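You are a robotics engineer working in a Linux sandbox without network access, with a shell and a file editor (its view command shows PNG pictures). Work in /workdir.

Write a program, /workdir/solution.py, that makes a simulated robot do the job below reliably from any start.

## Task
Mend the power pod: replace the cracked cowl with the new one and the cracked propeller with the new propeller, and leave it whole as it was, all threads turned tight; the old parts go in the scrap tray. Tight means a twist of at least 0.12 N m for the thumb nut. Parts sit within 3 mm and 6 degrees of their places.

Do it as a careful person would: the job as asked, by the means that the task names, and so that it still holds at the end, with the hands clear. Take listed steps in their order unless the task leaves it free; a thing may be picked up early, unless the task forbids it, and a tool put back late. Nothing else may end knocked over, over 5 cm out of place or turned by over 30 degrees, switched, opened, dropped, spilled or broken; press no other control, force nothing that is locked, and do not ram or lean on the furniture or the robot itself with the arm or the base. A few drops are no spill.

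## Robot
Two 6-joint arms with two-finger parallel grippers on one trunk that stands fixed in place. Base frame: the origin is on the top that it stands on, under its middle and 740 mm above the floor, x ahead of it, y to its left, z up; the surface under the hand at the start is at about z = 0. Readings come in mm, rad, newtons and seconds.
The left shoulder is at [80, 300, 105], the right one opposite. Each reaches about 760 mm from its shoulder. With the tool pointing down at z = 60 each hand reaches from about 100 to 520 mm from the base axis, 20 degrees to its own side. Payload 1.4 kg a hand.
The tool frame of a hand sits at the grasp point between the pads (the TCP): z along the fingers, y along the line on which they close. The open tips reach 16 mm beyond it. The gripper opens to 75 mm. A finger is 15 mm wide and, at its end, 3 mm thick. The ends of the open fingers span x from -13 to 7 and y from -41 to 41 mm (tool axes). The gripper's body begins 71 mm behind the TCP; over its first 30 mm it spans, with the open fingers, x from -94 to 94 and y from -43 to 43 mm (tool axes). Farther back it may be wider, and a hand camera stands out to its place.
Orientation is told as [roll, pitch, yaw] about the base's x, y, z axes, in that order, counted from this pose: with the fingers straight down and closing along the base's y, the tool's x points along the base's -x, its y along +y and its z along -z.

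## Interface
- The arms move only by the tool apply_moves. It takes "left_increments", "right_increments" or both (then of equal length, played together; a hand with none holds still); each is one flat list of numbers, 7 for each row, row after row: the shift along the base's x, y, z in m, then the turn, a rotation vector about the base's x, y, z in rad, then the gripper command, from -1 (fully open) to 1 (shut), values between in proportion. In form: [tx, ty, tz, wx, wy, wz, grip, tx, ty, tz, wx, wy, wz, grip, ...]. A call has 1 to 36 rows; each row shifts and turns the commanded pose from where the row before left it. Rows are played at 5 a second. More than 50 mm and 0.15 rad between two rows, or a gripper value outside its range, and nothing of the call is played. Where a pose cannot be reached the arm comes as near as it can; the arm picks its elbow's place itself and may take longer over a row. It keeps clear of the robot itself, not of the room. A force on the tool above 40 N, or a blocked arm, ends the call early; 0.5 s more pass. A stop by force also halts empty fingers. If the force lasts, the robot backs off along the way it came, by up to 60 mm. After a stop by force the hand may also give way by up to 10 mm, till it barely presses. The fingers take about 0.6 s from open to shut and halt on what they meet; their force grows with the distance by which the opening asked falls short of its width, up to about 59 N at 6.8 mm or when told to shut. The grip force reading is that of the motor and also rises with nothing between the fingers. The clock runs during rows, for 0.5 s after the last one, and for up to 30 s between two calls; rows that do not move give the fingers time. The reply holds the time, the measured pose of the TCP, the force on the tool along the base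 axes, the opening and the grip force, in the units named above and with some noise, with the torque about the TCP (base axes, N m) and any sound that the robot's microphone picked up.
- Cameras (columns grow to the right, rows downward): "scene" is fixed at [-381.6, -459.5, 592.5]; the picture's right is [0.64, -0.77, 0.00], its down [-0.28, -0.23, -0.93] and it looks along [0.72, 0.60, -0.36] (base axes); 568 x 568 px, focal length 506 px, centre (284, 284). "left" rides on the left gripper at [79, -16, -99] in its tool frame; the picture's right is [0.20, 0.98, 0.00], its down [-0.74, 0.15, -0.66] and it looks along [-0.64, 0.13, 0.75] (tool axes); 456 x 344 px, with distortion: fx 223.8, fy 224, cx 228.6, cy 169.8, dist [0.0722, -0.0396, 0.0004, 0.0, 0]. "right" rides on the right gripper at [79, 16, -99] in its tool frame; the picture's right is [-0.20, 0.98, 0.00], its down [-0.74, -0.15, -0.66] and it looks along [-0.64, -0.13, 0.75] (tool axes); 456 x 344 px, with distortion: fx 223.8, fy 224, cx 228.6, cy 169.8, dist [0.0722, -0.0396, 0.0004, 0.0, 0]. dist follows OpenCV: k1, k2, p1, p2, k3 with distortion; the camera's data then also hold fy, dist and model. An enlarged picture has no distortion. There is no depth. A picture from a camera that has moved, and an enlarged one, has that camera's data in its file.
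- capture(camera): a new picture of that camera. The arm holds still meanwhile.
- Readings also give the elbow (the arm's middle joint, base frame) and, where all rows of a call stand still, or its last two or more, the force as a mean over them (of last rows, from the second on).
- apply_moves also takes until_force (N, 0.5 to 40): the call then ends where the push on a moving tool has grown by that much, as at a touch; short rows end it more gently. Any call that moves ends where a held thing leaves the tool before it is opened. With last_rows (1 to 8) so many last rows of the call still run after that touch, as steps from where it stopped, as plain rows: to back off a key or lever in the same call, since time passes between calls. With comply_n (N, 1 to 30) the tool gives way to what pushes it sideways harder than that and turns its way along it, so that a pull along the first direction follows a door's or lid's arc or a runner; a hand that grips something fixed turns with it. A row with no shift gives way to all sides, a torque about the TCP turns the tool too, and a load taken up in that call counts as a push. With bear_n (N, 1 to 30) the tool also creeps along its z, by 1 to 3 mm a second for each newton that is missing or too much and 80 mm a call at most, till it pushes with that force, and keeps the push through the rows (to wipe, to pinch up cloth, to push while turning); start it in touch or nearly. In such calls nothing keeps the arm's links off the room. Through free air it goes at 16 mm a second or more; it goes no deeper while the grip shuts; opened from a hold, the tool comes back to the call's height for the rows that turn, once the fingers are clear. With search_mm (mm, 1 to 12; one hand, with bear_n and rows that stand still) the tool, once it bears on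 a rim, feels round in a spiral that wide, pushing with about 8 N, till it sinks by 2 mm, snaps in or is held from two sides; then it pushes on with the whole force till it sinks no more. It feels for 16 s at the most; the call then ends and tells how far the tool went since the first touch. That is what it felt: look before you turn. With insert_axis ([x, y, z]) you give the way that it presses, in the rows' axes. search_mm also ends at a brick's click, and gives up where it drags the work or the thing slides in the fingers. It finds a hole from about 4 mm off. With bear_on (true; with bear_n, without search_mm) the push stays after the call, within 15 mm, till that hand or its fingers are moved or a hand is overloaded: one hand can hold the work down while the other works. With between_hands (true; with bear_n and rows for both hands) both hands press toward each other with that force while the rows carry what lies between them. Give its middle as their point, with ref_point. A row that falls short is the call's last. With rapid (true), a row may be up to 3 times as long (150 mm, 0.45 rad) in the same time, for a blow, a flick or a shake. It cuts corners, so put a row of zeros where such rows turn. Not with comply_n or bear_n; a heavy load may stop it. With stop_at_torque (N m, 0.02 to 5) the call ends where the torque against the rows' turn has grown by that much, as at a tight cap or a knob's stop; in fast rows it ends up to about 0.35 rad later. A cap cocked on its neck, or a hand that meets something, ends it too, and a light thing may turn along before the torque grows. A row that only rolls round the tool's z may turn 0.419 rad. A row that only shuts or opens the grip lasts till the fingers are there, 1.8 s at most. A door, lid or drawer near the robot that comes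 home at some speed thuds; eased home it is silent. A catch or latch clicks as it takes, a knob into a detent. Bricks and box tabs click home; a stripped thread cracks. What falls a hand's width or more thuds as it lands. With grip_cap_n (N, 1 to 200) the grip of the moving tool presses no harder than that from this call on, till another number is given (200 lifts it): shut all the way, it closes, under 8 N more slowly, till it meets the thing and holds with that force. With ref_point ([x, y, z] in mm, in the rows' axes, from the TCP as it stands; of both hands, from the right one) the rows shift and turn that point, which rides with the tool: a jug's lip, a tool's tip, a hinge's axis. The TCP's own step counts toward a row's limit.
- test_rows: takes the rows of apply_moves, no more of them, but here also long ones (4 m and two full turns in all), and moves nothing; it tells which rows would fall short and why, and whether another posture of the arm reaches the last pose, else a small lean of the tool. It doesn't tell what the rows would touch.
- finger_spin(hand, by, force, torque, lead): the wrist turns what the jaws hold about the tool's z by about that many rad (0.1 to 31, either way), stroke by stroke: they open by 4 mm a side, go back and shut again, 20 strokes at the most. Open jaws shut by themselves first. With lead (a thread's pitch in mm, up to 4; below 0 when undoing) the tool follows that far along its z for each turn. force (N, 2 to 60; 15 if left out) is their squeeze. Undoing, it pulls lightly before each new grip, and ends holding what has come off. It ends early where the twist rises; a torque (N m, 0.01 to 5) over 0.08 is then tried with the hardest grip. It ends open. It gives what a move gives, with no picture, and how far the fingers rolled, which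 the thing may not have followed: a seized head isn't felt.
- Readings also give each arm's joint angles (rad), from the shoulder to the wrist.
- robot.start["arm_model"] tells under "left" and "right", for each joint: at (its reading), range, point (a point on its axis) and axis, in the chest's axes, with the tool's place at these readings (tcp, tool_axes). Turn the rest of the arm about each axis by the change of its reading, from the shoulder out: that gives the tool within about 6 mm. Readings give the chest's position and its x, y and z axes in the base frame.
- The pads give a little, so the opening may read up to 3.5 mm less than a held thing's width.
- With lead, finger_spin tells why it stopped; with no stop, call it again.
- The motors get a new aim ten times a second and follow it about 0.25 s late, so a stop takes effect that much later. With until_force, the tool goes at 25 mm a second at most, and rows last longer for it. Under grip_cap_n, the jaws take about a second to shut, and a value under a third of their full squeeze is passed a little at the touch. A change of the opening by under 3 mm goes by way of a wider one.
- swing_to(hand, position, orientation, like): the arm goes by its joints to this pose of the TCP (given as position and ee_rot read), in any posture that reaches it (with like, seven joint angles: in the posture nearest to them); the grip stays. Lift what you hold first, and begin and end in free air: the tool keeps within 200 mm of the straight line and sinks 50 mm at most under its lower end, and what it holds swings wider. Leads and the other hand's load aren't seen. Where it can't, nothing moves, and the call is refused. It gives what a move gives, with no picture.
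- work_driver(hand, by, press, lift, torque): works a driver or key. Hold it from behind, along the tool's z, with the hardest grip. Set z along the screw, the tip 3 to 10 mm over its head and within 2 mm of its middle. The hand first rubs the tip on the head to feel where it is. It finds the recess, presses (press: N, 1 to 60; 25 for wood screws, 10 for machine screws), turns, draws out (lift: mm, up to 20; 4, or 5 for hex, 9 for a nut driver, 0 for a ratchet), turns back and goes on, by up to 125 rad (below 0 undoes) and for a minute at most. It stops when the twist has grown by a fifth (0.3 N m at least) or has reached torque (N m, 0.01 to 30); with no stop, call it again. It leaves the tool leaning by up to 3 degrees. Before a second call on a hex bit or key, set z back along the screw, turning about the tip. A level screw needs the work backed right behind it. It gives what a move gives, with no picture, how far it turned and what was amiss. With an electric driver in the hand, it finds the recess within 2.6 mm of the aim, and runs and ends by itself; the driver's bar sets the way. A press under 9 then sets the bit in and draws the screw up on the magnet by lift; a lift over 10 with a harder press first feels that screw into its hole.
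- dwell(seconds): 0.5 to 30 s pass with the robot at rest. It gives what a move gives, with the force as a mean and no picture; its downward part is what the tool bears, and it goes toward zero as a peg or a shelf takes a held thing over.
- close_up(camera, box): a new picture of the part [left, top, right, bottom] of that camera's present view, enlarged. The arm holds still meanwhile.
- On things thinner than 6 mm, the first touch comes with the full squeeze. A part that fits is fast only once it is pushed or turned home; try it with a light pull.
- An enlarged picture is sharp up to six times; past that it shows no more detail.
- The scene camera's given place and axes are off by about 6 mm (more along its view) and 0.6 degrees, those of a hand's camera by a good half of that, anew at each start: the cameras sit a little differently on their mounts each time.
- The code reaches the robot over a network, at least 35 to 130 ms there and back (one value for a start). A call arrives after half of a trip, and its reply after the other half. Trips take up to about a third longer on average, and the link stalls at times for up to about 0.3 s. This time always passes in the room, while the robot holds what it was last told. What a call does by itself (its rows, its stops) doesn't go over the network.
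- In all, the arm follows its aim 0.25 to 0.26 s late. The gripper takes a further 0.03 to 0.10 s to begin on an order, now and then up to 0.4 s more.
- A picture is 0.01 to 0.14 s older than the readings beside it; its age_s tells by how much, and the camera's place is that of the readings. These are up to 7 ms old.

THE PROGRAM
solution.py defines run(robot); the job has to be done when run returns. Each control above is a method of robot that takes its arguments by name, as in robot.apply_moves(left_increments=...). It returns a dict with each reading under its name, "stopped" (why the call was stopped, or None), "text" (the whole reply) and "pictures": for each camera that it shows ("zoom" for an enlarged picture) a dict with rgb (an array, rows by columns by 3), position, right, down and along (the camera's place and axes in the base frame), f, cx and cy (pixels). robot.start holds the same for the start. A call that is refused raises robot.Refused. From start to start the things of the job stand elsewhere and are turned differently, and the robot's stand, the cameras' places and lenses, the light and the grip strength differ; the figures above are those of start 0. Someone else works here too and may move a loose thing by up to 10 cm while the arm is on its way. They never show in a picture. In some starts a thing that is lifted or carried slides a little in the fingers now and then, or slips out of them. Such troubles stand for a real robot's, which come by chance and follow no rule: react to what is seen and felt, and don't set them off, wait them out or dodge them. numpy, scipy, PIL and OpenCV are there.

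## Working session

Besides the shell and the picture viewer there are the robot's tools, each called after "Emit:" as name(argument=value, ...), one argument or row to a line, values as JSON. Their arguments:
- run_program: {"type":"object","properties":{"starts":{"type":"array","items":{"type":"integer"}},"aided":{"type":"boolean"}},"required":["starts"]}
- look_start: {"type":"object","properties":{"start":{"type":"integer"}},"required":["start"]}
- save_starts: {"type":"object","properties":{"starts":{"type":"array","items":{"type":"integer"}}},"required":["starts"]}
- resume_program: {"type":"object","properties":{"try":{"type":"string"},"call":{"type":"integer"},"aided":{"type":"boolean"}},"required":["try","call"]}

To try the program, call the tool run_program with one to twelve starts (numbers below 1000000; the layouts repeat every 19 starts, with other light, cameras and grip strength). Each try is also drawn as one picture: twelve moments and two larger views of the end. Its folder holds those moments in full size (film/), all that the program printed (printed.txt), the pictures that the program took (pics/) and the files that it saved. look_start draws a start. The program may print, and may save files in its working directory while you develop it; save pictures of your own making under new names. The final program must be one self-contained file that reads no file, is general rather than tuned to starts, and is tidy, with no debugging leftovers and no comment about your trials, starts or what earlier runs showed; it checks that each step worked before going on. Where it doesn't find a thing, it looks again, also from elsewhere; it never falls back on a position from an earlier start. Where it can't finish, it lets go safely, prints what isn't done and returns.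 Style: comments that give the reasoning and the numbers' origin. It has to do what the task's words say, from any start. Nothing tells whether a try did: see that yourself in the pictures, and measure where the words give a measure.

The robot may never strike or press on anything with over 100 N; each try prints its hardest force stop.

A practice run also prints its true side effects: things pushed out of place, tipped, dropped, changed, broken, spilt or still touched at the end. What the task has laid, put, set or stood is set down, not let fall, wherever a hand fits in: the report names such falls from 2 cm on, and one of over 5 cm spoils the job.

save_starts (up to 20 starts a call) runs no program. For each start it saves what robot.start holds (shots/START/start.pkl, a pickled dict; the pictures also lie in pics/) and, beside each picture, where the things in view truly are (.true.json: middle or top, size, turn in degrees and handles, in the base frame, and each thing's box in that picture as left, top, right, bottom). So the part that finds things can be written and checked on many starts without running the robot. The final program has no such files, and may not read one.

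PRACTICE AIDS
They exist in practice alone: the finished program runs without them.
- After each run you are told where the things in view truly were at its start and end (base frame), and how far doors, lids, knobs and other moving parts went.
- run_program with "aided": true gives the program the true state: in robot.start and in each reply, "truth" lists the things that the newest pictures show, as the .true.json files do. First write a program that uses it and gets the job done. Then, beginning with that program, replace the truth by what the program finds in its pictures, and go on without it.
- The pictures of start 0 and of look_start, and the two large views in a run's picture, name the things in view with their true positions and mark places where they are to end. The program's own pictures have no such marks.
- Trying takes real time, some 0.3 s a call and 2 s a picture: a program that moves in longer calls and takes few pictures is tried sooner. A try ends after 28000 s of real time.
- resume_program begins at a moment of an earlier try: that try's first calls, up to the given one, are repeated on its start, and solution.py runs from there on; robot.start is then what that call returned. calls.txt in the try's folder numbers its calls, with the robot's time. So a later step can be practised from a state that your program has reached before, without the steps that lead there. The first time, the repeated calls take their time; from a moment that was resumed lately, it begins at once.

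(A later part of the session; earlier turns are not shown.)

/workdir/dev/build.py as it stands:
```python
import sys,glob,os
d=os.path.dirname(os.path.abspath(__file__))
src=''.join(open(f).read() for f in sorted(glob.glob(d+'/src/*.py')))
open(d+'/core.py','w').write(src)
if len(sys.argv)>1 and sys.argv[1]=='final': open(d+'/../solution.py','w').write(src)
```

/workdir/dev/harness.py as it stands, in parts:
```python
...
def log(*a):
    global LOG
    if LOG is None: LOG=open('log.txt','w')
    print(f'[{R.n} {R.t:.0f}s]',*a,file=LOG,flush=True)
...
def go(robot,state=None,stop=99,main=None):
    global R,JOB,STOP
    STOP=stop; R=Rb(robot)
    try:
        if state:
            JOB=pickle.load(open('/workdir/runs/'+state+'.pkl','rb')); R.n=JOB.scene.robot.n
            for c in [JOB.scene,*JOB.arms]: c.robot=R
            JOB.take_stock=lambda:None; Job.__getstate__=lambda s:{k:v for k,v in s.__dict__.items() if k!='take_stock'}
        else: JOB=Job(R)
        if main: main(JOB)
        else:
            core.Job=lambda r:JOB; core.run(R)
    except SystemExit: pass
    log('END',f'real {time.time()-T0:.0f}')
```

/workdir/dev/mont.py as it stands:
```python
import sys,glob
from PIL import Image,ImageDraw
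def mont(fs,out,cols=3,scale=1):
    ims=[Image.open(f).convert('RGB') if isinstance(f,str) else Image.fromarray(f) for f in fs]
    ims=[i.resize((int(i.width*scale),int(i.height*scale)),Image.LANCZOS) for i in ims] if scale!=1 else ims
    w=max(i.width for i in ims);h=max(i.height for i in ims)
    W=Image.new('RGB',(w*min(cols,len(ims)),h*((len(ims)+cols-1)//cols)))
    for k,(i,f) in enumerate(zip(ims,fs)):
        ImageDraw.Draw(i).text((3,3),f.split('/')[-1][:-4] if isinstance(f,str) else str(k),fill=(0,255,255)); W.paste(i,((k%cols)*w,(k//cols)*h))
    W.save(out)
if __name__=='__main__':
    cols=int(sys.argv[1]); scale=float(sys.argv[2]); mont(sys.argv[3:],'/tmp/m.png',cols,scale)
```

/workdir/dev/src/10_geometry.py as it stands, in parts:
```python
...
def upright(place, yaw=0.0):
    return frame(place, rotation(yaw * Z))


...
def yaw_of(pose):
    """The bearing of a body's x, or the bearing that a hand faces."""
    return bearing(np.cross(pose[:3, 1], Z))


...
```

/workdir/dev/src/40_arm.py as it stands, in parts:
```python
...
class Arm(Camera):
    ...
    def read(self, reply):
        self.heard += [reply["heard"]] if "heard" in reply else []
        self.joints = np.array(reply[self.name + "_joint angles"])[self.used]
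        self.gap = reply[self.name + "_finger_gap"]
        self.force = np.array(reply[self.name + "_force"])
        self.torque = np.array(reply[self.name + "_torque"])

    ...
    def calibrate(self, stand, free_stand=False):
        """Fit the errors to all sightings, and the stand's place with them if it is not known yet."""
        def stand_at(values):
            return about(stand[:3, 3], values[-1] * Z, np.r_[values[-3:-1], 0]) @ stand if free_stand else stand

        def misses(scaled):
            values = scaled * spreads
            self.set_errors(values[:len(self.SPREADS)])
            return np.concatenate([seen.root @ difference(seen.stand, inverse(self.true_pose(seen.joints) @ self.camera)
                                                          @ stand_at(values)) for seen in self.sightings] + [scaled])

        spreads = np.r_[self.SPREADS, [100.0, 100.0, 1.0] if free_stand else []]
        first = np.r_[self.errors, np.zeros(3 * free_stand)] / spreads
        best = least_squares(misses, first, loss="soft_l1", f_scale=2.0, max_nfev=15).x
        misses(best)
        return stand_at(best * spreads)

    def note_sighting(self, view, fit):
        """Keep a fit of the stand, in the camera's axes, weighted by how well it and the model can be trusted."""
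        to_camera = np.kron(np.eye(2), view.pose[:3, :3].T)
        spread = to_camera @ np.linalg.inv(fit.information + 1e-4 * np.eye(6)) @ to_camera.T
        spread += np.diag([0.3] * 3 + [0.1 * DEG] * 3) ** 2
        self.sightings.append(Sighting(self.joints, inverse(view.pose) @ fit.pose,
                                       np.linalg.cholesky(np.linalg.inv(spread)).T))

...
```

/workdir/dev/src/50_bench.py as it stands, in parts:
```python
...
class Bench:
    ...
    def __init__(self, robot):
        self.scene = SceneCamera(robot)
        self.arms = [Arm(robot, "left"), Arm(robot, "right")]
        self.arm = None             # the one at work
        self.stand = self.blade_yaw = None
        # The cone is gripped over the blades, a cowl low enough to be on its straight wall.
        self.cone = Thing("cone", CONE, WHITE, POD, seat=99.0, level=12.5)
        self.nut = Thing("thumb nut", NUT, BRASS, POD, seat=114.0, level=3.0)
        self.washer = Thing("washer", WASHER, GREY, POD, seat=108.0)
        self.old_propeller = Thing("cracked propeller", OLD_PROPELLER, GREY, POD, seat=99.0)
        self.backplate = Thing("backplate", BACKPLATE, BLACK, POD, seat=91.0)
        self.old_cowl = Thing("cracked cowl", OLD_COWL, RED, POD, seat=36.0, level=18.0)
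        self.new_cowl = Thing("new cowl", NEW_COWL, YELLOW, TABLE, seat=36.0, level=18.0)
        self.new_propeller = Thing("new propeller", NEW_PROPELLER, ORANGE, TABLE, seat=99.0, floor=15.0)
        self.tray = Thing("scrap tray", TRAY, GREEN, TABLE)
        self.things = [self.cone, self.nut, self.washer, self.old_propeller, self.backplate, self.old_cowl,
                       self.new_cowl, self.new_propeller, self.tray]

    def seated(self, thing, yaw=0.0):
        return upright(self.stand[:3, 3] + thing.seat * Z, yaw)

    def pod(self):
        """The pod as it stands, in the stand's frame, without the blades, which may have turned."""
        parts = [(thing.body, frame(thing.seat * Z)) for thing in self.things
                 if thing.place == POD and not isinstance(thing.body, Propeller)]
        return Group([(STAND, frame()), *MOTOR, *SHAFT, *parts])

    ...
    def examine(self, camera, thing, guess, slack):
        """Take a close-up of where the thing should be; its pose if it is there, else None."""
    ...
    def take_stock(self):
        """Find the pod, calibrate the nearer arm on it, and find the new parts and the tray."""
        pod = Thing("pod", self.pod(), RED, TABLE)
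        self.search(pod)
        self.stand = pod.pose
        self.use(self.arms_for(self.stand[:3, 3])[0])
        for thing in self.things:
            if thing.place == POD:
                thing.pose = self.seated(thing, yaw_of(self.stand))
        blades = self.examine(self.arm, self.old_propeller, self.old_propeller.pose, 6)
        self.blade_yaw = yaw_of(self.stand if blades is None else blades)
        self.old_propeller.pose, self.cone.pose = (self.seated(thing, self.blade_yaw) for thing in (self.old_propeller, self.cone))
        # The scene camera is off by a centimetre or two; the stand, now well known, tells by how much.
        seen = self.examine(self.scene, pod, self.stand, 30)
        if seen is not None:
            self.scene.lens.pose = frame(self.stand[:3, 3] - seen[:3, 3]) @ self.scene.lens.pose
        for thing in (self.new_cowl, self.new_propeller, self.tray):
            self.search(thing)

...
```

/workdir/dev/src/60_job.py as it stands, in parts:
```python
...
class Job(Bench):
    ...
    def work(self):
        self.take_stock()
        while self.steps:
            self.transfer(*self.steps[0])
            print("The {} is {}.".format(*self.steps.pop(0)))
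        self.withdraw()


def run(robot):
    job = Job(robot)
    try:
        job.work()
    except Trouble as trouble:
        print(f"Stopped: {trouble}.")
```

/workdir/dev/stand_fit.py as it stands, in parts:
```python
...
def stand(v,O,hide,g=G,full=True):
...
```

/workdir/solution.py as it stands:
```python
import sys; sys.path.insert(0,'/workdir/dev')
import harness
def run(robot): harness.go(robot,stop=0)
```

```bash
cd /workdir; python3 - <<'E'
s=open('dev/harness.py').read()
s=s.replace("            core.Job=lambda r:JOB; core.run(R)\n","            try: JOB.work()\n            except Trouble as t: print('Stopped:',t); log('STOPPED',t)\n")
open('dev/harness.py','w').write(s)
E
cut -c1-190 runs/028_start0/log.txt; cut -c1-190 runs/028_start5/log.txt | grep -v " mv "; python3 dev/mont.py 7 0.45 runs/028_start0/fits/*.jpg runs/028_start5/fits/*.jpg
```

```text
[1 0s]   likely scene pod [array([319., 274.])]
[2 0s]   fit 0 ex scene pod 0.71/274 [349.7 307.   -2.4] [0.1 0.6 0.3] d [30.9 33.  -2.4]
[2 0s]    -> [346.3 303.5   0. ] [0.  0.  0.3] 
[3 5s]     mv use/calibrate/travel 13 [225.8 318.2 211.5] [  0.2 -18.5   1. ] F [ 0.3 -2.   0.5] Tz 0.05 gap 75.0  
[4 5s]   fit 1 mount 0.99/81 [223.8 318.4 216.3] [  0.2 -18.5   0.9] d [-2.1  0.2  4.6]
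[5 5s]   fit 2 cal 0.90/353 [331.6 294.9 -29. ] [ 0.3  8.8 -3.2] d [ -9.5  -8.2 -29.3]
[6 7s]     mv calibrate/move/push 4 [215.6 310.9 169.2] [-0.6 -4.7 -1.4] F [-0.7  1.1  0.1] Tz -0.04 gap 75.0  
[7 7s]   fit 3 cal 0.93/343 [340.7 293.5 -19.3] [ 0.   7.9 -3.8] d [ 10.4  -1.5 -19.3]
[8 9s]     mv calibrate/move/push 5 [304.6 319.3 189.4] [  0.2 -19.4   0.5] F [1.7 1.9 1.2] Tz -0.08 gap 75.0  
[9 9s]   fit 4 cal 0.92/340 [365.9 302.9   0.1] [ 0.2  0.1 -0.9] d [0.3 1.1 0.1]
[10 12s]     mv calibrate/move/push 8 [292.  286.6 188.4] [-10.9 -11.2  46.9] F [3.9 0.2 3.9] Tz 0.04 gap 75.0  
[11 12s]   fit 5 cal 0.85/307 [366.9 304.6  -0.6] [-0.   0.  -0.3] d [ 0.4  1.2 -0.6]
[12 16s]     mv calibrate/move/push 15 [311.4 338.4 189.9] [ 10.4 -10.2 -44.9] F [0.9 0.2 0.4] Tz -0.01 gap 75.0  
[13 16s]   fit 6 cal 0.83/306 [366.1 304.7  -0.9] [ 0.5 -0.  -0.2] d [-0.3  0.9 -0.9]
[14 19s]     mv calibrate/move/push 8 [242.7 318.4 181.1] [  0.4 -15.5   0.4] F [ 1.6 -0.2  0.2] Tz -0.02 gap 75.0  
[15 19s]   fit 7 cal 0.93/361 [366.  304.6  -0.4] [-0.   0.1  0. ] d [-0.3  0.8 -0.4]
[15 19s] CAL left [-0.  -0.3 -0.4 -8.1 -0.4  3.3] [ 0.   0.  -1.3] [366.2 303.8   0. ] [ 0.   0.  -0.3]
[16 19s]   fit 8 ex left cracked propeller 0.78/37 [366.1 304.2  98.5] [ 0.   0.  -0.2] d [-0.1  0.5 -0.5]
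[16 19s]    -> [365.3 304.2  99. ] [ 0.   0.  -0.2] TRUE [367.0, 305.0] z[99.0, 108.0] yaw -90.0 tilt 0
[17 19s]   fit 9 ex scene pod 0.73/182 [350.1 307.4  -2.5] [0.2 0.4 0.5] d [-16.1   3.6  -2.5]
[17 19s]    -> [346.7 303.8   0. ] [0.  0.  0.5] 
[18 19s]   likely scene new cowl [array([367., 534.])]
[19 19s]   fit 10 ex scene new cowl 0.90/131 [375.6 546.3  -1.3] [ -0.1   0.4 -36.1] d [ 8.8 12.1 -1.3]
[19 19s]    -> [373.9 544.1   0. ] [  0.    0.  -36.1] TRUE [375.0, 544.0] z[0.0, 51.0] yaw -18.0 tilt 0
[20 19s]   likely scene new propeller [array([ 362., -364.]), array([273., 350.])]
[21 19s]   fit 11 ex scene new propeller 0.19/35 [ 379.6 -338.7   38. ] [  -0.     0.  -100.7] d [17.4 25.6 23. ]
[21 19s]    -> None TRUE [254.0, 390.0] z[15.0, 24.0] yaw -63.0 tilt 0
[22 19s]   fit 12 ex scene new propeller 0.66/109 [257.4 393.6  12.5] [   0.2   -0.  -154. ] d [-15.5  43.2  -2.5]
[22 19s]    -> [254.8 389.9  15. ] [ 0.  0. 26.] TRUE [254.0, 390.0] z[15.0, 24.0] yaw -63.0 tilt 0
[23 19s]   likely scene scrap tray [array([449., 107.])]
[24 19s]   fit 13 ex scene scrap tray 1.00/120 [482.4 123.5 -16. ] [ 0.2  0.1 88.7] d [ 33.4  16.1 -16. ]
[24 19s]    -> [459.6 107.7   0. ] [ 0.   0.  88.7] 
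[1 0s]   likely scene pod [array([310.,  55.])]
[2 0s]   fit 0 ex scene pod 0.73/281 [326.7  67.4   9.5] [  -0.1    0.1 -179.8] d [17.1 12.6  9.5]
[2 0s]    -> [339.2  76.5   0. ] [   0.     0.  -179.8] 
[4 5s]   fit 1 mount 0.90/76 [268.6 154.9 208.5] [  0.  -12.8 -38.2] d [-0.5  0.7 -1.6]
[5 5s]   fit 2 cal 0.69/217 [332.4  41.3   8.7] [   1.     3.5 -179.4] d [ -6.8 -35.2   8.7]
[7 7s]   fit 3 cal 0.69/244 [317.8  56.6  -1.4] [  -0.6   -0.3 -179.3] d [-1.7  1.4 -1.4]
[9 9s]   fit 4 cal 0.70/245 [318.1  55.5   0.6] [  0.1   0.3 178.7] d [2.5 0.3 0.6]
[11 12s]   fit 5 cal 0.86/323 [317.7  57.7   0.4] [  0.    0.2 179.9] d [1.4 1.5 0.4]
[13 16s]   fit 6 cal 0.80/295 [316.1  55.2   0.5] [  0.4   0.3 179.7] d [ 0.8 -0.8  0.5]
[15 19s]   fit 7 cal 0.71/253 [316.6  56.1   0.1] [  0.1   0.1 180. ] d [0.9 0.5 0.1]
[15 19s] CAL left [ 0.   0.1 -1.   4.5 -1.6 -0.7] [-0.   0.   0.8] [316.1  54.9   0. ] [  0.    0.  179.7]
[16 19s]   fit 8 ex left cracked propeller 0.53/16 [316.5  55.6  99. ] [   0.   -0. -180.] d [ 0.4  0.7 -0. ]
[16 19s]    -> None TRUE [317.0, 55.0] z[99.0, 108.0] yaw -90.0 tilt 0
[17 19s]   fit 9 ex scene pod 0.76/173 [325.5  66.7  10.3] [  -0.1    0.1 -179.7] d [ 9.4 11.7 10.3]
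[17 19s]    -> [339.   76.5   0. ] [   0.     0.  -179.7] 
[18 19s]   likely scene new cowl [array([226.,  65.])]
[19 19s]   fit 10 ex scene new cowl 0.70/102 [213.6  56.9  11.2] [ -0.6  -0.1 127.8] d [-12.2  -8.3  11.2]
[19 19s]    -> [226.   67.1   0. ] [  0.    0.  127.8] TRUE [229.0, 68.0] z[0.0, 51.0] yaw -41.0 tilt 0
[20 19s]   likely scene new propeller [array([240., 241.])]
[21 19s]   fit 11 ex scene new propeller 0.65/108 [222.2 276.1  21.7] [ 0.1  0.  17. ] d [-17.7  35.5   6.7]
[21 19s]    -> [229.7 284.   15. ] [ 0.  0. 17.] TRUE [232.0, 280.0] z[15.0, 24.0] yaw -73.0 tilt 0
[22 19s]   likely scene scrap tray [array([ 310., -292.]), array([ 190., -183.])]
[23 19s]   fit 12 ex scene scrap tray 0.35/42 [ 309.4 -294.4   -1.3] [  -0.     0.  -177.7] d [-1.  -2.8 -1.3]
[23 19s]    -> None TRUE [261.0, -240.0] z[0.0, 30.0] yaw -93.0 tilt 0
[24 19s]   fit 13 ex scene scrap tray 0.36/43 [ 177.3 -239.4   -3.9] [ 0.  -0.2 87.5] d [-13.1 -56.9  -3.9]
[24 19s]    -> None TRUE [261.0, -240.0] z[0.0, 30.0] yaw -93.0 tilt 0
[26 24s]   likely left scrap tray [array([ 258., -238.])]
[27 24s]   fit 14 ex left scrap tray 1.00/50 [ 257.4 -250.9   -5. ] [ 0.3  0.  86. ] d [ -1.1 -13.4  -5. ]
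[27 24s]    -> None TRUE [261.0, -240.0] z[0.0, 30.0] yaw -93.0 tilt 0
[29 27s]   likely left scrap tray [array([ 319., -242.]), array([ 147., -203.])]
[30 27s]   fit 15 ex left scrap tray 0.91/87 [ 257.8 -246.4   -0.6] [-0.2 -0.5 86.9] d [-61.4  -4.8  -0.6]
[30 27s]    -> [ 257.6 -245.6    0. ] [ 0.   0.  86.9] TRUE [261.0, -240.0] z[0.0, 30.0] yaw -93.0 tilt 0
```

View /tmp/m.png

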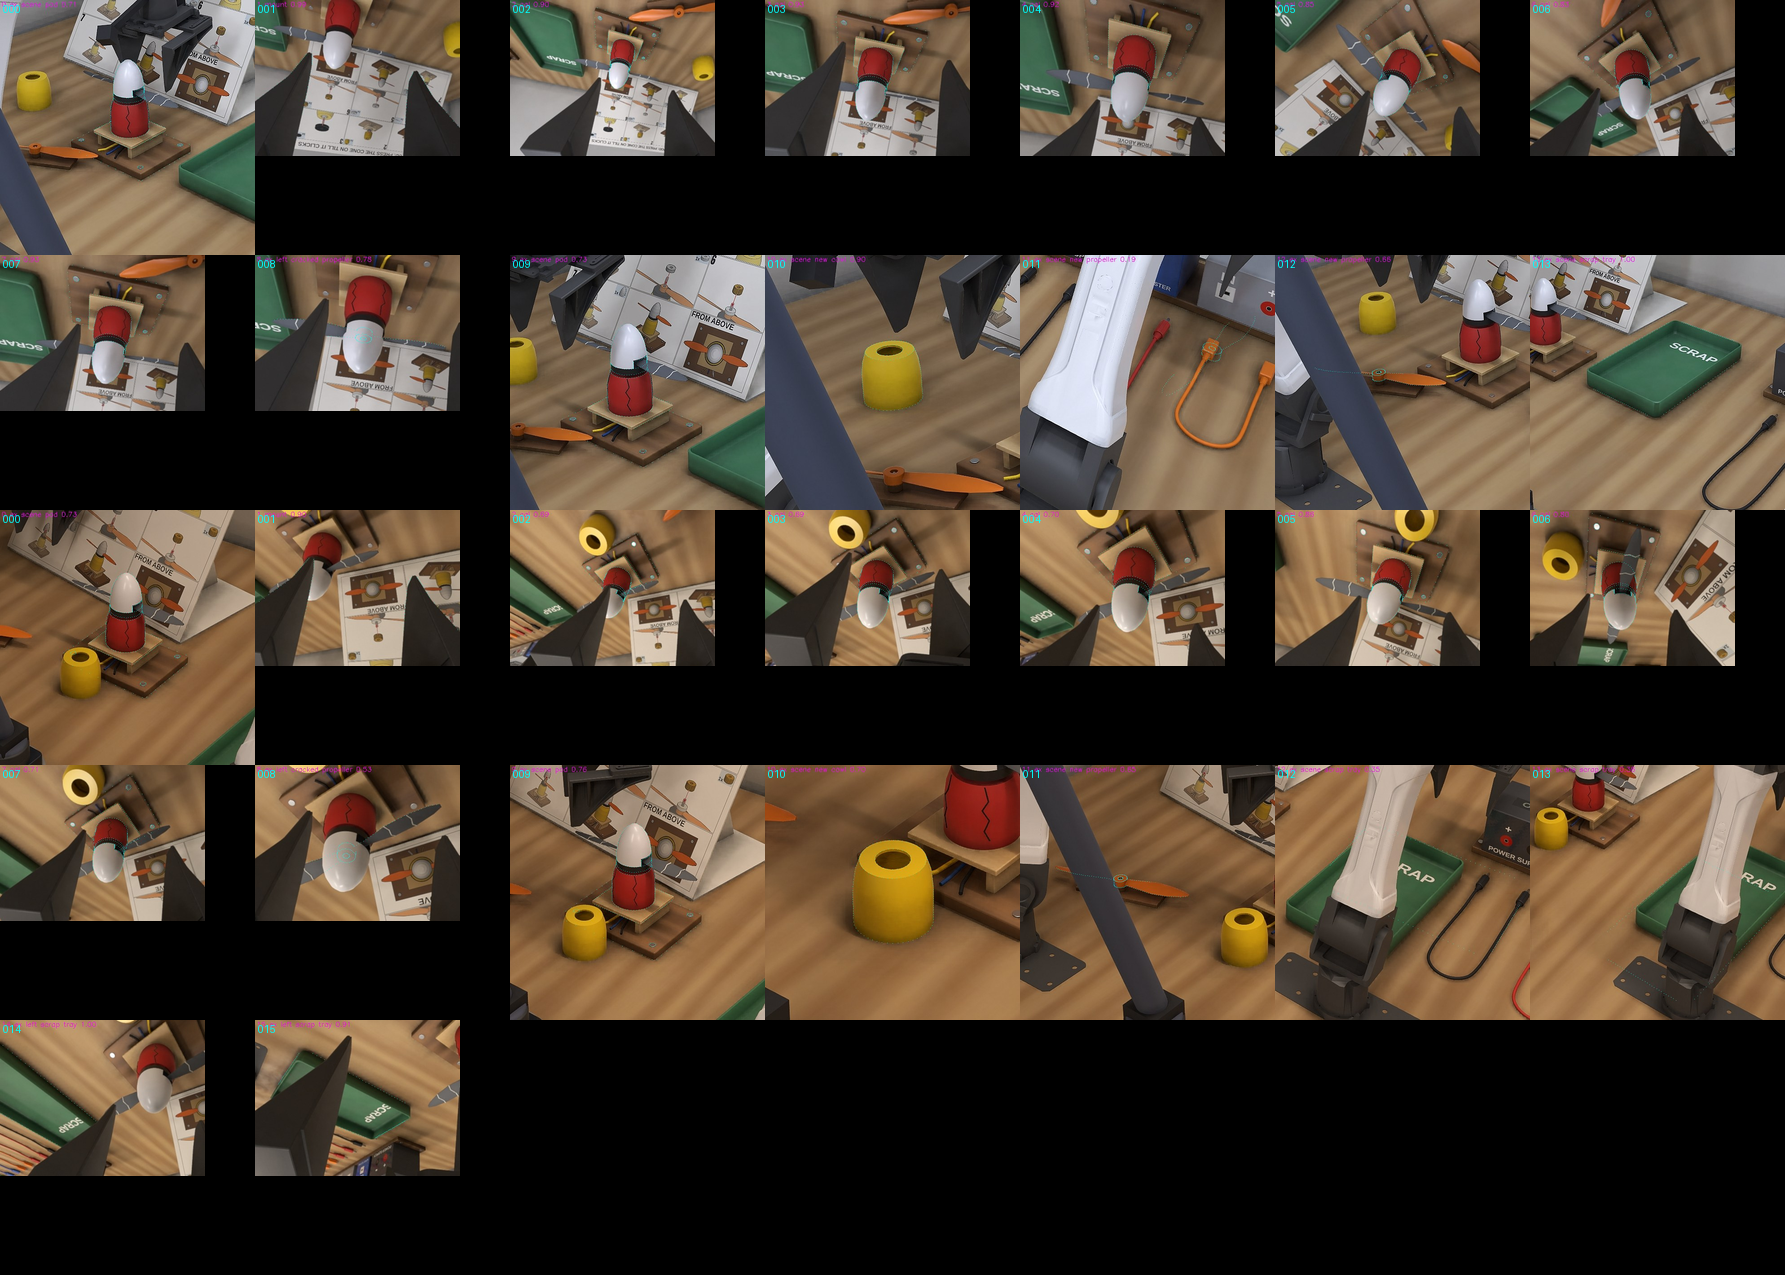

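```bash
cd /workdir/dev; cat > ed.py <<'E'
def sub(f,a,b,n=1):
    s=open('/workdir/dev/src/'+f).read(); assert a in s,(f,a); open('/workdir/dev/src/'+f,'w').write(s.replace(a,b,n))
def cut(f,a,b,new=''):
    s=open('/workdir/dev/src/'+f).read(); i=s.index(a); j=s.index(b,i) if b else len(s); open('/workdir/dev/src/'+f,'w').write(s[:i]+new+s[j:])
E
python3 - <<'E'
from ed import *
cut('40_arm.py','        first = np.r_[self.errors','    def note_sighting','''        scaled = least_squares(misses, np.zeros(len(spreads)), max_nfev=8).x
        if len(self.sightings) > 3:         # enough of them to outvote a bad one
            scaled = least_squares(misses, scaled, loss="soft_l1", f_scale=2.0, max_nfev=10).x
        misses(scaled)
        return stand_at(scaled * spreads)

''')
cut('50_bench.py','        blades = self.examine(self.arm','        # The scene camera is off')
sub('50_bench.py','self.stand = self.blade_yaw = None','self.stand = None')
sub('50_bench.py','''    def seated(self, thing, yaw=0.0):
        return upright(self.stand[:3, 3] + thing.seat * Z, yaw)''','''    def seated(self, thing, yaw=None):
        """A part's pose on the pod. The blades lie along the stand, as in the leaflet's view from above."""
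        return upright(self.stand[:3, 3] + thing.seat * Z, yaw_of(self.stand) if yaw is None else yaw)''')
sub('50_bench.py','self.seated(thing, yaw_of(self.stand))','self.seated(thing)')
sub('60_job.py','self.seated(thing, self.blade_yaw)','self.seated(thing)')
E
python3 build.py; sed -i 's/stop=0/stop=99/' ../solution.py
```

```text
(no output)
```

Emit:
run_program(
  starts=[0,5],
  aided=true,
)

```text
start 0: the program ran to its end; ended at 248 s after 144 calls; force stops 0; side effects: pp prop old is still touched; picture: runs/029_start0/film.png
truly, at the start (base frame, mm): new cowl middle [375.0, 544.0, 26.0], turned -18.0 degrees; spinner backplate middle [367.0, 305.0, 95.0], turned -90.0 degrees; new propeller middle [254.0, 390.0, 20.0], turned -63.0 degrees; spinner cone middle [367.0, 305.0, 124.0], turned -90.0 degrees; cracked cowl middle [367.0, 305.0, 62.0], turned -90.0 degrees; cracked propeller middle [367.0, 305.0, 103.0], turned -90.0 degrees; scrap top [460.0, 107.0, 4.0], turned -91.0 degrees; red plug middle [434.0, -275.0, 6.0], turned -90.0 degrees; orange plug middle [430.0, -330.0, 6.0], turned -90.0 degrees; red plug middle [434.0, -215.0, 6.0], turned -90.0 degrees; red lead middle [313.0, -245.0, 3.0]; black plug middle [434.0, -160.0, 6.0], turned -90.0 degrees; propeller rest middle [254.0, 390.0, 12.0], turned -63.0 degrees; black lead middle [313.0, -130.0, 3.0]; scrap tray middle [460.0, 107.0, 15.0], turned -91.0 degrees; black plug middle [434.0, -100.0, 6.0], turned -90.0 degrees
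truly, at the end (base frame, mm): new cowl middle [375.0, 544.0, 26.0], turned -18.0 degrees; new propeller middle [254.0, 390.0, 20.0], turned -63.0 degrees; thick washer middle [250.0, 299.0, 3.0], turned -92.0 degrees; thumb nut middle [272.0, 155.0, 6.0], turned -167.0 degrees; spinner cone middle [235.0, 234.0, 25.0], turned -113.0 degrees; cracked cowl middle [367.0, 305.0, 62.0], turned -90.0 degrees; cracked propeller middle [198.0, 143.0, 114.0], turned -50.0 degrees; scrap top [460.0, 107.0, 4.0], turned -91.0 degrees; red plug middle [434.0, -275.0, 6.0], turned -90.0 degrees; orange plug middle [430.0, -330.0, 6.0], turned -90.0 degrees; red plug middle [434.0, -215.0, 6.0], turned -90.0 degrees; red lead middle [313.0, -245.0, 3.0]; black plug middle [434.0, -160.0, 6.0], turned -90.0 degrees; black lead middle [313.0, -130.0, 3.0]; black plug middle [434.0, -100.0, 6.0], turned -90.0 degrees; propeller rest middle [254.0, 390.0, 12.0], turned -63.0 degrees
The cone is on the table.
The thumb nut is on the table.
The washer is on the table.
Trouble with the cracked propeller: the cracked propeller cannot be made out in the fingers.
Stopped: the cracked propeller cannot be made out in the fingers

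start 5: the program ran to its end; ended at 561 s after 394 calls; force stops 0; side effects: pp prop is still touched; picture: runs/029_start5/film.png
truly, at the start (base frame, mm): new cowl middle [229.0, 68.0, 26.0], turned -41.0 degrees; spinner backplate middle [317.0, 55.0, 95.0], turned -90.0 degrees; new propeller middle [232.0, 280.0, 20.0], turned -73.0 degrees; spinner cone middle [317.0, 55.0, 124.0], turned -90.0 degrees; cracked cowl middle [317.0, 55.0, 62.0], turned -90.0 degrees; cracked propeller middle [317.0, 55.0, 103.0], turned -90.0 degrees; black plug middle [384.0, -350.0, 6.0], turned -90.0 degrees; leaflet middle [532.0, 209.0, 133.0], turned -99.0 degrees; black plug middle [384.0, -410.0, 6.0], turned -90.0 degrees; scrap tray middle [261.0, -240.0, 15.0], turned -93.0 degrees; propeller rest middle [232.0, 280.0, 12.0], turned -73.0 degrees; black lead middle [263.0, -380.0, 3.0]; red plug middle [384.0, -465.0, 6.0], turned -90.0 degrees; red plug middle [384.0, -525.0, 6.0], turned -90.0 degrees; red lead middle [263.0, -495.0, 3.0]
truly, at the end (base frame, mm): new cowl middle [316.0, 55.0, 62.0], turned 42.0 degrees; spinner backplate middle [318.0, 55.0, 95.0], turned -112.0 degrees; new propeller middle [266.0, 190.0, 13.0], turned 152.0 degrees; thick washer middle [318.0, 269.0, 3.0], turned -115.0 degrees; thumb nut middle [198.0, 141.0, 6.0], turned -166.0 degrees; spinner cone middle [133.0, 105.0, 25.0], turned 143.0 degrees; cracked cowl middle [320.0, -266.0, 30.0], turned -137.0 degrees; cracked propeller middle [255.0, -207.0, 9.0], turned 176.0 degrees; propeller rest middle [230.0, 280.0, 12.0], turned -74.0 degrees; black lead middle [263.0, -380.0, 3.0]; red lead middle [263.0, -495.0, 3.0]; black plug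 middle [384.0, -410.0, 6.0], turned -90.0 degrees; black plug middle [384.0, -350.0, 6.0], turned -90.0 degrees; red plug middle [384.0, -465.0, 6.0], turned -90.0 degrees; scrap tray middle [261.0, -240.0, 15.0], turned -93.0 degrees; red plug middle [384.0, -525.0, 6.0], turned -90.0 degrees
The cone is on the table.
The thumb nut is on the table.
The washer is on the table.
Trouble with the cracked propeller: the cracked propeller is nowhere to be seen.
The cracked propeller is in the scrap tray.
The backplate is on the table.
The cracked cowl is in the scrap tray.
Trouble with the new cowl: the new cowl did not come up.
Trouble with the new cowl: the new cowl did not come up.
The new cowl is on the pod.
The backplate is on the pod.
Trouble with the new propeller: the new propeller does not go home.
Stopped: the new propeller came down on something
```

```bash
cd /workdir; echo ---- 0; grep -v " mv " runs/029_start0/log.txt | cut -c1-170 | tail -n +20; grep -n "STEP 3" runs/029_start0/log.txt
```

```text
---- 0
[21 18s]   fit 11 ex scene new propeller 0.68/111 [253.8 390.9  15.5] [ 0.4 -0.  27.9] d [-19.2  38.8   0.5]
[21 18s]    -> [254.3 391.6  15. ] [ 0.   0.  27.9] TRUE [254.0, 390.0] z[15.0, 24.0] yaw -63.0 tilt 0
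[22 18s]   likely scene scrap tray [array([449., 109.])]
[23 18s]   fit 12 ex scene scrap tray 1.00/120 [482.4 125.5 -16.2] [ 0.2  0.  88.7] d [ 33.6  16.3 -16.2]
[23 18s]    -> [459.3 109.6   0. ] [ 0.   0.  88.7] 
[23 18s] STEP 0 cone on the table real 33
[24 18s] PLAN cone on the table [363.9 305.6 127.7] [ -0.  -12.    1.1]
[26 24s]   fit 13 pod 0.88/267 [366.6 304.5  -0.2] [ 0.2 -0.   0.5] d [ 0.5 -1.1 -0.2]
[27 24s]   fit 14 ex left cone 0.93/70 [366.1 305.7  99. ] [-0.  -0.1  0.6] d [ 0.1 -0.   0. ]
[27 24s]    -> [366.1 305.7  99. ] [0.  0.  0.6] TRUE [367.0, 305.0] z[99.0, 149.0] yaw -90.0 tilt 0
[34 35s]   bare True (array([232.8, 233.7,   0. ]), np.float64(45.1))
[35 35s]   fit 15 hold 0.62/48 [233.5 233.  117.6] [ -0.2  -0.5 -21.1] d [ 1.1 -0.  -0.1]
[35 35s]    grasp [ 2.3  0.5 26.5] [ 0.3 11.5 -0.1] room [233.5 233.  117.6] [ -0.2  -0.5 -21.1] TRUE [234.0, 233.0] z[116.0, 167.0] yaw -112.0 tilt 0
[41 43s]   fit 16 ex left cone 0.92/61 [234.1 232.9   1.6] [  0.1  -0.2 -22. ] d [-1.9  0.3  0.2]
[41 43s]    -> [234.1 232.9   1.6] [  0.   0. -22.] TRUE [235.0, 234.0] z[0.0, 50.0] yaw -113.0 tilt 0
[41 43s] STEP 1 thumb nut on the table real 56
[41 43s] STROKE [64. 16.]
[43 46s]   fit 17 pod 0.82/367 [366.3 306.4  -0.1] [-0.  -0.2  0.7] d [ 0.3  0.7 -0.1]
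[105 196s]   bare True (array([273.1, 150.9,   0. ]), np.float64(32.55))
[106 196s]   fit 18 hold 0.80/75 [275.2 150.2 116.8] [  0.2  -0.7 -99.4] d [ 2.6 -1.  -1.1]
[106 196s]    grasp [ 1.2  0.4 20.1] [13.6  6.4 64.8] room [273.9 150.8 117.9] [  0.2  -0.7 -99.4] TRUE [273.0, 152.0] z[116.0, 128.0] yaw -168.0 tilt 1
[112 204s]   fit 19 ex left thumb nut 0.77/80 [271.  151.7   3. ] [  0.    0.1 -99.2] d [-2.2  1.2  1.6]
[112 204s]    -> [271.  151.7   3. ] [  0.    0.  -99.2] TRUE [272.0, 155.0] z[0.0, 11.0] yaw -167.0 tilt 0
[112 204s] STEP 2 washer on the table real 206
[113 204s] PLAN washer on the table [363.9 305.6 125.7] [ -0.  -12.    1.1]
[115 208s]   fit 20 pod 0.81/331 [366.  306.1   0.2] [ 0.1 -0.   0.7] d [0.  0.4 0.2]
[122 216s]   bare True (array([245.1, 300. ,   0. ]), np.float64(33.5))
[123 216s]   fit 21 hold 0.78/72 [244.6 302.4 115.4] [-1.3  0.4 -0. ] d [ 0.5  0.2 -0.4]
[123 216s]    grasp [ 0.3  0.1 14.9] [ 1.2 12.1  0.3] room [244.1 302.3 115.8] [-1.3  0.4 -0. ] TRUE [246.0, 302.0] z[114.0, 120.0] yaw -92.0 tilt 2
[129 225s]   fit 22 ex left washer 0.81/85 [248.7 298.2   1.8] [ 0.2 -0.3 -0.3] d [-0.6 -0.3 -3. ]
[129 225s]    -> [248.7 298.2   1.8] [ 0.   0.  -0.3] TRUE [250.0, 299.0] z[0.0, 6.0] yaw -92.0 tilt 0
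[129 225s] STEP 3 cracked propeller in the scrap tray real 225
[129 225s] PLAN cracked propeller in the scrap tray [366.  308.5 116.8] [ -0.  -16.  -89.4]
[131 230s]   fit 23 pod 0.80/216 [364.2 305.1  -0.4] [-0.   0.3  0.5] d [-1.8 -0.6 -0.4]
[132 230s]   fit 24 ex left cracked propeller 0.65/86 [366.2 305.2  99.1] [-0.  -0.3  0.8] d [ 0.1 -0.5  0.1]
[132 230s]    -> [366.2 305.2  99.1] [0.  0.  0.8] TRUE [367.0, 304.0] z[99.0, 108.0] yaw -90.0 tilt 0
[138 240s]   fit 25 ex left scrap tray 0.88/49 [464.5 106.5  -1.2] [-0.2 -0.1 88.7] d [ 5.2 -3.1 -1.2]
[138 240s]    -> [463.4 107.    0. ] [ 0.   0.  88.7] TRUE [460.0, 107.0] z[0.0, 30.0] yaw -91.0 tilt 0
[140 243s]   fit 26 hold 0.32/39 [466.4 142.5 127.3] [ 0.5  1.  88.8] d [ 0.7 -0.1  0.3]
[140 243s]    grasp [ 3.3  0.  17.6] [-16.2   0.2 -90. ] room [467.1 142.5 125.7] [-3.4  0.9 88.7] TRUE [465.0, 143.0] z[117.0, 136.0] yaw -2.0 tilt 3
[140 243s] RECOVER the cracked propeller cannot be made out in the fingers
[143 248s]   bare True (array([197.9, 141.5,   0. ]), np.float64(31.0))
[144 248s]   fit 27 hold 0.33/40 [198.2 142.5 112.6] [ 1.2 -0.7 41.5] d [ 0.6 -0.5  1.3]
[144 248s]    grasp [ 3.3  0.  17.6] [-16.2   0.2 -90. ] room [197.6 143.  111.3] [ 0.7 -0.3 41.4] TRUE [198.0, 143.0] z[107.0, 120.0] yaw -50.0 tilt 1
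[144 248s] STOPPED the cracked propeller cannot be made out in the fingers
[144 248s] END real 247
145:[129 225s] STEP 3 cracked propeller in the scrap tray real 225
```

```bash
cd /workdir; echo ---- 5; awk '/STEP 3/,/STEP 4/' runs/029_start5/log.txt | grep -v " mv \| cal " | cut -c1-170 | head -30; echo ...; awk '/STEP 6/,/STEP 7/' runs/029_start5/log.txt | cut -c1-190 | head -24; grep "STEP\|END" runs/029_start5/log.txt
```

```text
---- 5
[114 181s] STEP 3 cracked propeller in the scrap tray real 201
[117 189s]   fit 25 mount 1.00/80 [264.  -51.6 217.8] [  0.1 -14.9  54.2] d [-0.9 -2.5  9.2]
[128 202s] CAL right [-0.6  0.7 -1.9 -4.3  0.5 -1.4] [-6.7 -2.3 -1.9] [317.1  54.4   0. ] [  0.    0.  179.8]
[129 202s] PLAN cracked propeller in the scrap tray [317.1  50.8 116.9] [  0.  -20.   89.8]
[131 205s]   fit 32 pod 0.84/228 [315.9  56.    0.2] [ -0.1  -0.1 179.8] d [-1.2  1.6  0.2]
[132 205s]   fit 33 ex right cracked propeller 0.71/99 [317.4  54.   98.6] [ -0.3   0.1 179.2] d [ 0.3 -0.4 -0.4]
[132 205s]    -> [317.4  54.   98.6] [  0.    0.  179.2] TRUE [317.0, 54.0] z[99.0, 108.0] yaw -91.0 tilt 0
[138 216s]   fit 34 ex right scrap tray 0.96/47 [ 253.7 -244.5   -0.3] [ 0.1  0.2 86.4] d [-5.   1.7 -0.3]
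[138 216s]    -> [ 253.5 -244.5    0. ] [ 0.   0.  86.4] TRUE [261.0, -240.0] z[0.0, 30.0] yaw -93.0 tilt 0
[141 219s]   fit 35 hold 0.46/56 [ 258.6 -208.7  116.4] [ 0.9 -0.3 86.6] d [ 2.9 -1.1 -3.1]
[141 219s]    grasp [ 2.2 -0.1 18.4] [-20.3  -0.1 -90.6] room [ 254.7 -207.8  119. ] [ 0.9 -0.3 86.6] TRUE [257.0, -206.0] z[117.0, 129.0] yaw 176.0 tilt 1
[147 227s]   fit 36 ex right cracked propeller 0.45/81 [ 251.9 -207.     6.6] [-0.4  0.2 86.1] d [-3.2 -0.8  1.1]
[147 227s]    -> None TRUE [255.0, -207.0] z[4.0, 13.0] yaw 176.0 tilt 0
[149 231s]   likely right cracked propeller [array([ 284., -224.]), array([ 457., -494.]), array([547.,  -3.]), array([ 515., -536.])]
[150 231s]   fit 37 ex right cracked propeller 0.31/56 [ 333.8 -249.1    1.9] [  0.1  -0.  161.8] d [ 50.3 -25.1  -2.1]
[150 231s]    -> None TRUE [255.0, -207.0] z[4.0, 13.0] yaw 176.0 tilt 0
[151 231s]   fit 38 ex right cracked propeller 0.39/63 [ 492.  -489.2  -19.7] [  0.2   0.  179.4] d [ 35.1   5.  -23.7]
[151 231s]    -> None TRUE [255.0, -207.0] z[4.0, 13.0] yaw 176.0 tilt 0
[152 231s]   fit 39 ex right cracked propeller 0.26/29 [528.5   7.   -9.9] [  0.1  -0.  -96.4] d [-18.7  10.1 -13.9]
[152 231s]    -> None TRUE [255.0, -207.0] z[4.0, 13.0] yaw 176.0 tilt 0
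[153 231s]   fit 40 ex right cracked propeller 0.49/66 [ 508.  -554.1  -31.8] [  -0.2    0.  -173. ] d [ -7.1 -17.9 -35.8]
[153 231s]    -> None TRUE [255.0, -207.0] z[4.0, 13.0] yaw 176.0 tilt 0
[154 231s]   likely scene cracked propeller [array([ 553., -334.])]
[155 231s]   fit 41 ex scene cracked propeller 0.29/46 [ 519.  -326.2  -36.6] [  -0.1   -0.  -137. ] d [-34.4   8.2 -40.6]
[155 231s]    -> None TRUE [255.0, -207.0] z[4.0, 13.0] yaw 176.0 tilt 0
[157 235s]   likely right cracked propeller [array([ 284., -224.]), array([ 467., -519.]), array([ 517., -539.])]
[158 235s]   fit 42 ex right cracked propeller 0.33/59 [ 343.4 -229.    -9.9] [  0.1  -0.1 176.9] d [ 59.3  -4.9 -13.9]
[158 235s]    -> None TRUE [255.0, -207.0] z[4.0, 13.0] yaw 176.0 tilt 0
[159 235s]   fit 43 ex right cracked propeller 0.40/67 [ 481.9 -484.1  -13.8] [  0.3  -0.  178. ] d [ 14.9  35.3 -17.8]
[159 235s]    -> None TRUE [255.0, -207.0] z[4.0, 13.0] yaw 176.0 tilt 0
...
[269 356s] STEP 6 new cowl on the pod real 384
[270 359s]     mv use/withdraw/travel 12 [ 254.1 -389.   197.3] [ -0.3 -15.4 -24.8] F [0.3 0.7 0. ] Tz -0.06 gap 75.1  
[270 359s] PLAN new cowl on the pod [226.7  68.   34. ] [  0.   -8.  -74.4]
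[271 364s]     mv fetch/travel 21 [225.3  68.   79.8] [  0.1  -8.3 -74.2] F [ 0.3 -1.3  2.5] Tz 0.02 gap 74.6  
[272 364s]   fit 90 ex left new cowl 0.84/119 [229.5  67.1   1.2] [  0.3   0.2 127.8] d [2.5 0.5 1.2]
[272 364s]    -> [229.5  67.1   1.2] [  0.    0.  127.8] TRUE [229.0, 68.0] z[0.0, 51.0] yaw -41.0 tilt 0
[273 365s]     mv fetch/move/push 6 [229.7  67.3  43.3] [ -0.3  -8.1 -74.4] F [-0.2  0.2  1.5] Tz 0.02 gap 74.6  
[274 367s]     mv fetch/move/push 4 [227.8  68.4  34.3] [ -0.2  -7.9 -74.6] F [ 3.  -4.4  0.7] Tz -0.06 gap 74.6  
[275 368s]     mv fetch/grip 1 [228.6  69.   33.8] [ -0.3  -7.8 -74.6] F [-0.2  0.3  0. ] Tz 0.0 gap 56.0  
[276 371s]     mv fetch/lift/push 9 [227.9  69.9  70.5] [ -0.5  -6.9 -74.5] F [ 0.5  0.2 -0.6] Tz 0.02 gap 56.0  
[276 371s] RECOVER the new cowl did not come up
[281 377s]     mv recover/set_down/travel 30 [216.2 473.3 149.6] [-0.1 -8.1 88.3] F [0.4 0.9 0.7] Tz -0.03 gap 56.0  
[282 377s]   bare True (array([214.2, 477.4,   0. ]), np.float64(50.4))
[283 377s]   fit 91 hold 0.87/124 [217.2 477.5 116.8] [  0.    0.1 -69.3] d [-0.4  1.5 -0.1]
[283 377s]    grasp [ 1.   0.4 32.8] [  3.2  -7.2 157.4] room [217.2 477.5 116.8] [  0.    0.1 -69.3] TRUE [215.0, 474.0] z[115.0, 167.0] yaw 122.0 tilt 1
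[284 380s]     mv set_down/move/push 9 [212.3 474.1  45.1] [-0.3 -8.2 89.3] F [1.  0.9 0.5] Tz 0.01 gap 56.0  
[285 382s]     mv set_down/touch_down/push 5 [211.8 474.1  33.9] [-0.3 -8.2 89.4] F [ 1.9 -0.2  4.6] Tz 0.06 gap 56.0  
[286 383s]     mv set_down/release/push 3 [209.3 474.7  35.2] [-0.5 -8.6 89.9] F [1.1 1.4 0.9] Tz -0.02 gap 56.0  
[287 384s]     mv set_down/release/grip 1 [209.6 474.5  35.3] [-0.6 -8.5 89.9] F [-0.1 -0.7 -0.1] Tz -0.01 gap 68.2  
[288 385s]     mv release/move/push 6 [207.8 474.1  76. ] [-0.2 -8.6 89.9] F [ 0.9  0.4 -1.1] Tz 0.02 gap 68.2  
[289 385s]   fit 92 ex left new cowl 0.94/132 [210.  479.2   1.6] [ -0.4   0.6 -67.8] d [ 0.8  0.6 -1.1]
[289 385s]    -> [210.  479.2   1.6] [  0.    0.  -67.8] TRUE [209.0, 474.0] z[0.0, 51.0] yaw 124.0 tilt 0
[292 385s] PLAN new cowl on the pod [209.1 478.1  35.5] [ 0.  -8.  50.1]
[293 390s]     mv fetch/travel 17 [208.  478.4  81.9] [-0.  -8.4 50. ] F [-3.7 -1.4 -0.6] Tz -0.06 gap 73.3  
[29 26s] STEP 0 cone on the table real 40
[47 52s] STEP 1 thumb nut on the table real 69
[98 160s] STEP 2 washer on the table real 184
[114 181s] STEP 3 cracked propeller in the scrap tray real 201
[224 295s] STEP 4 backplate on the table real 329
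[240 318s] STEP 5 cracked cowl in the scrap tray real 347
[269 356s] STEP 6 new cowl on the pod real 384
[333 447s] STEP 7 backplate on the pod real 462
[351 479s] STEP 8 new propeller on the pod real 487
[394 561s] END real 561
```

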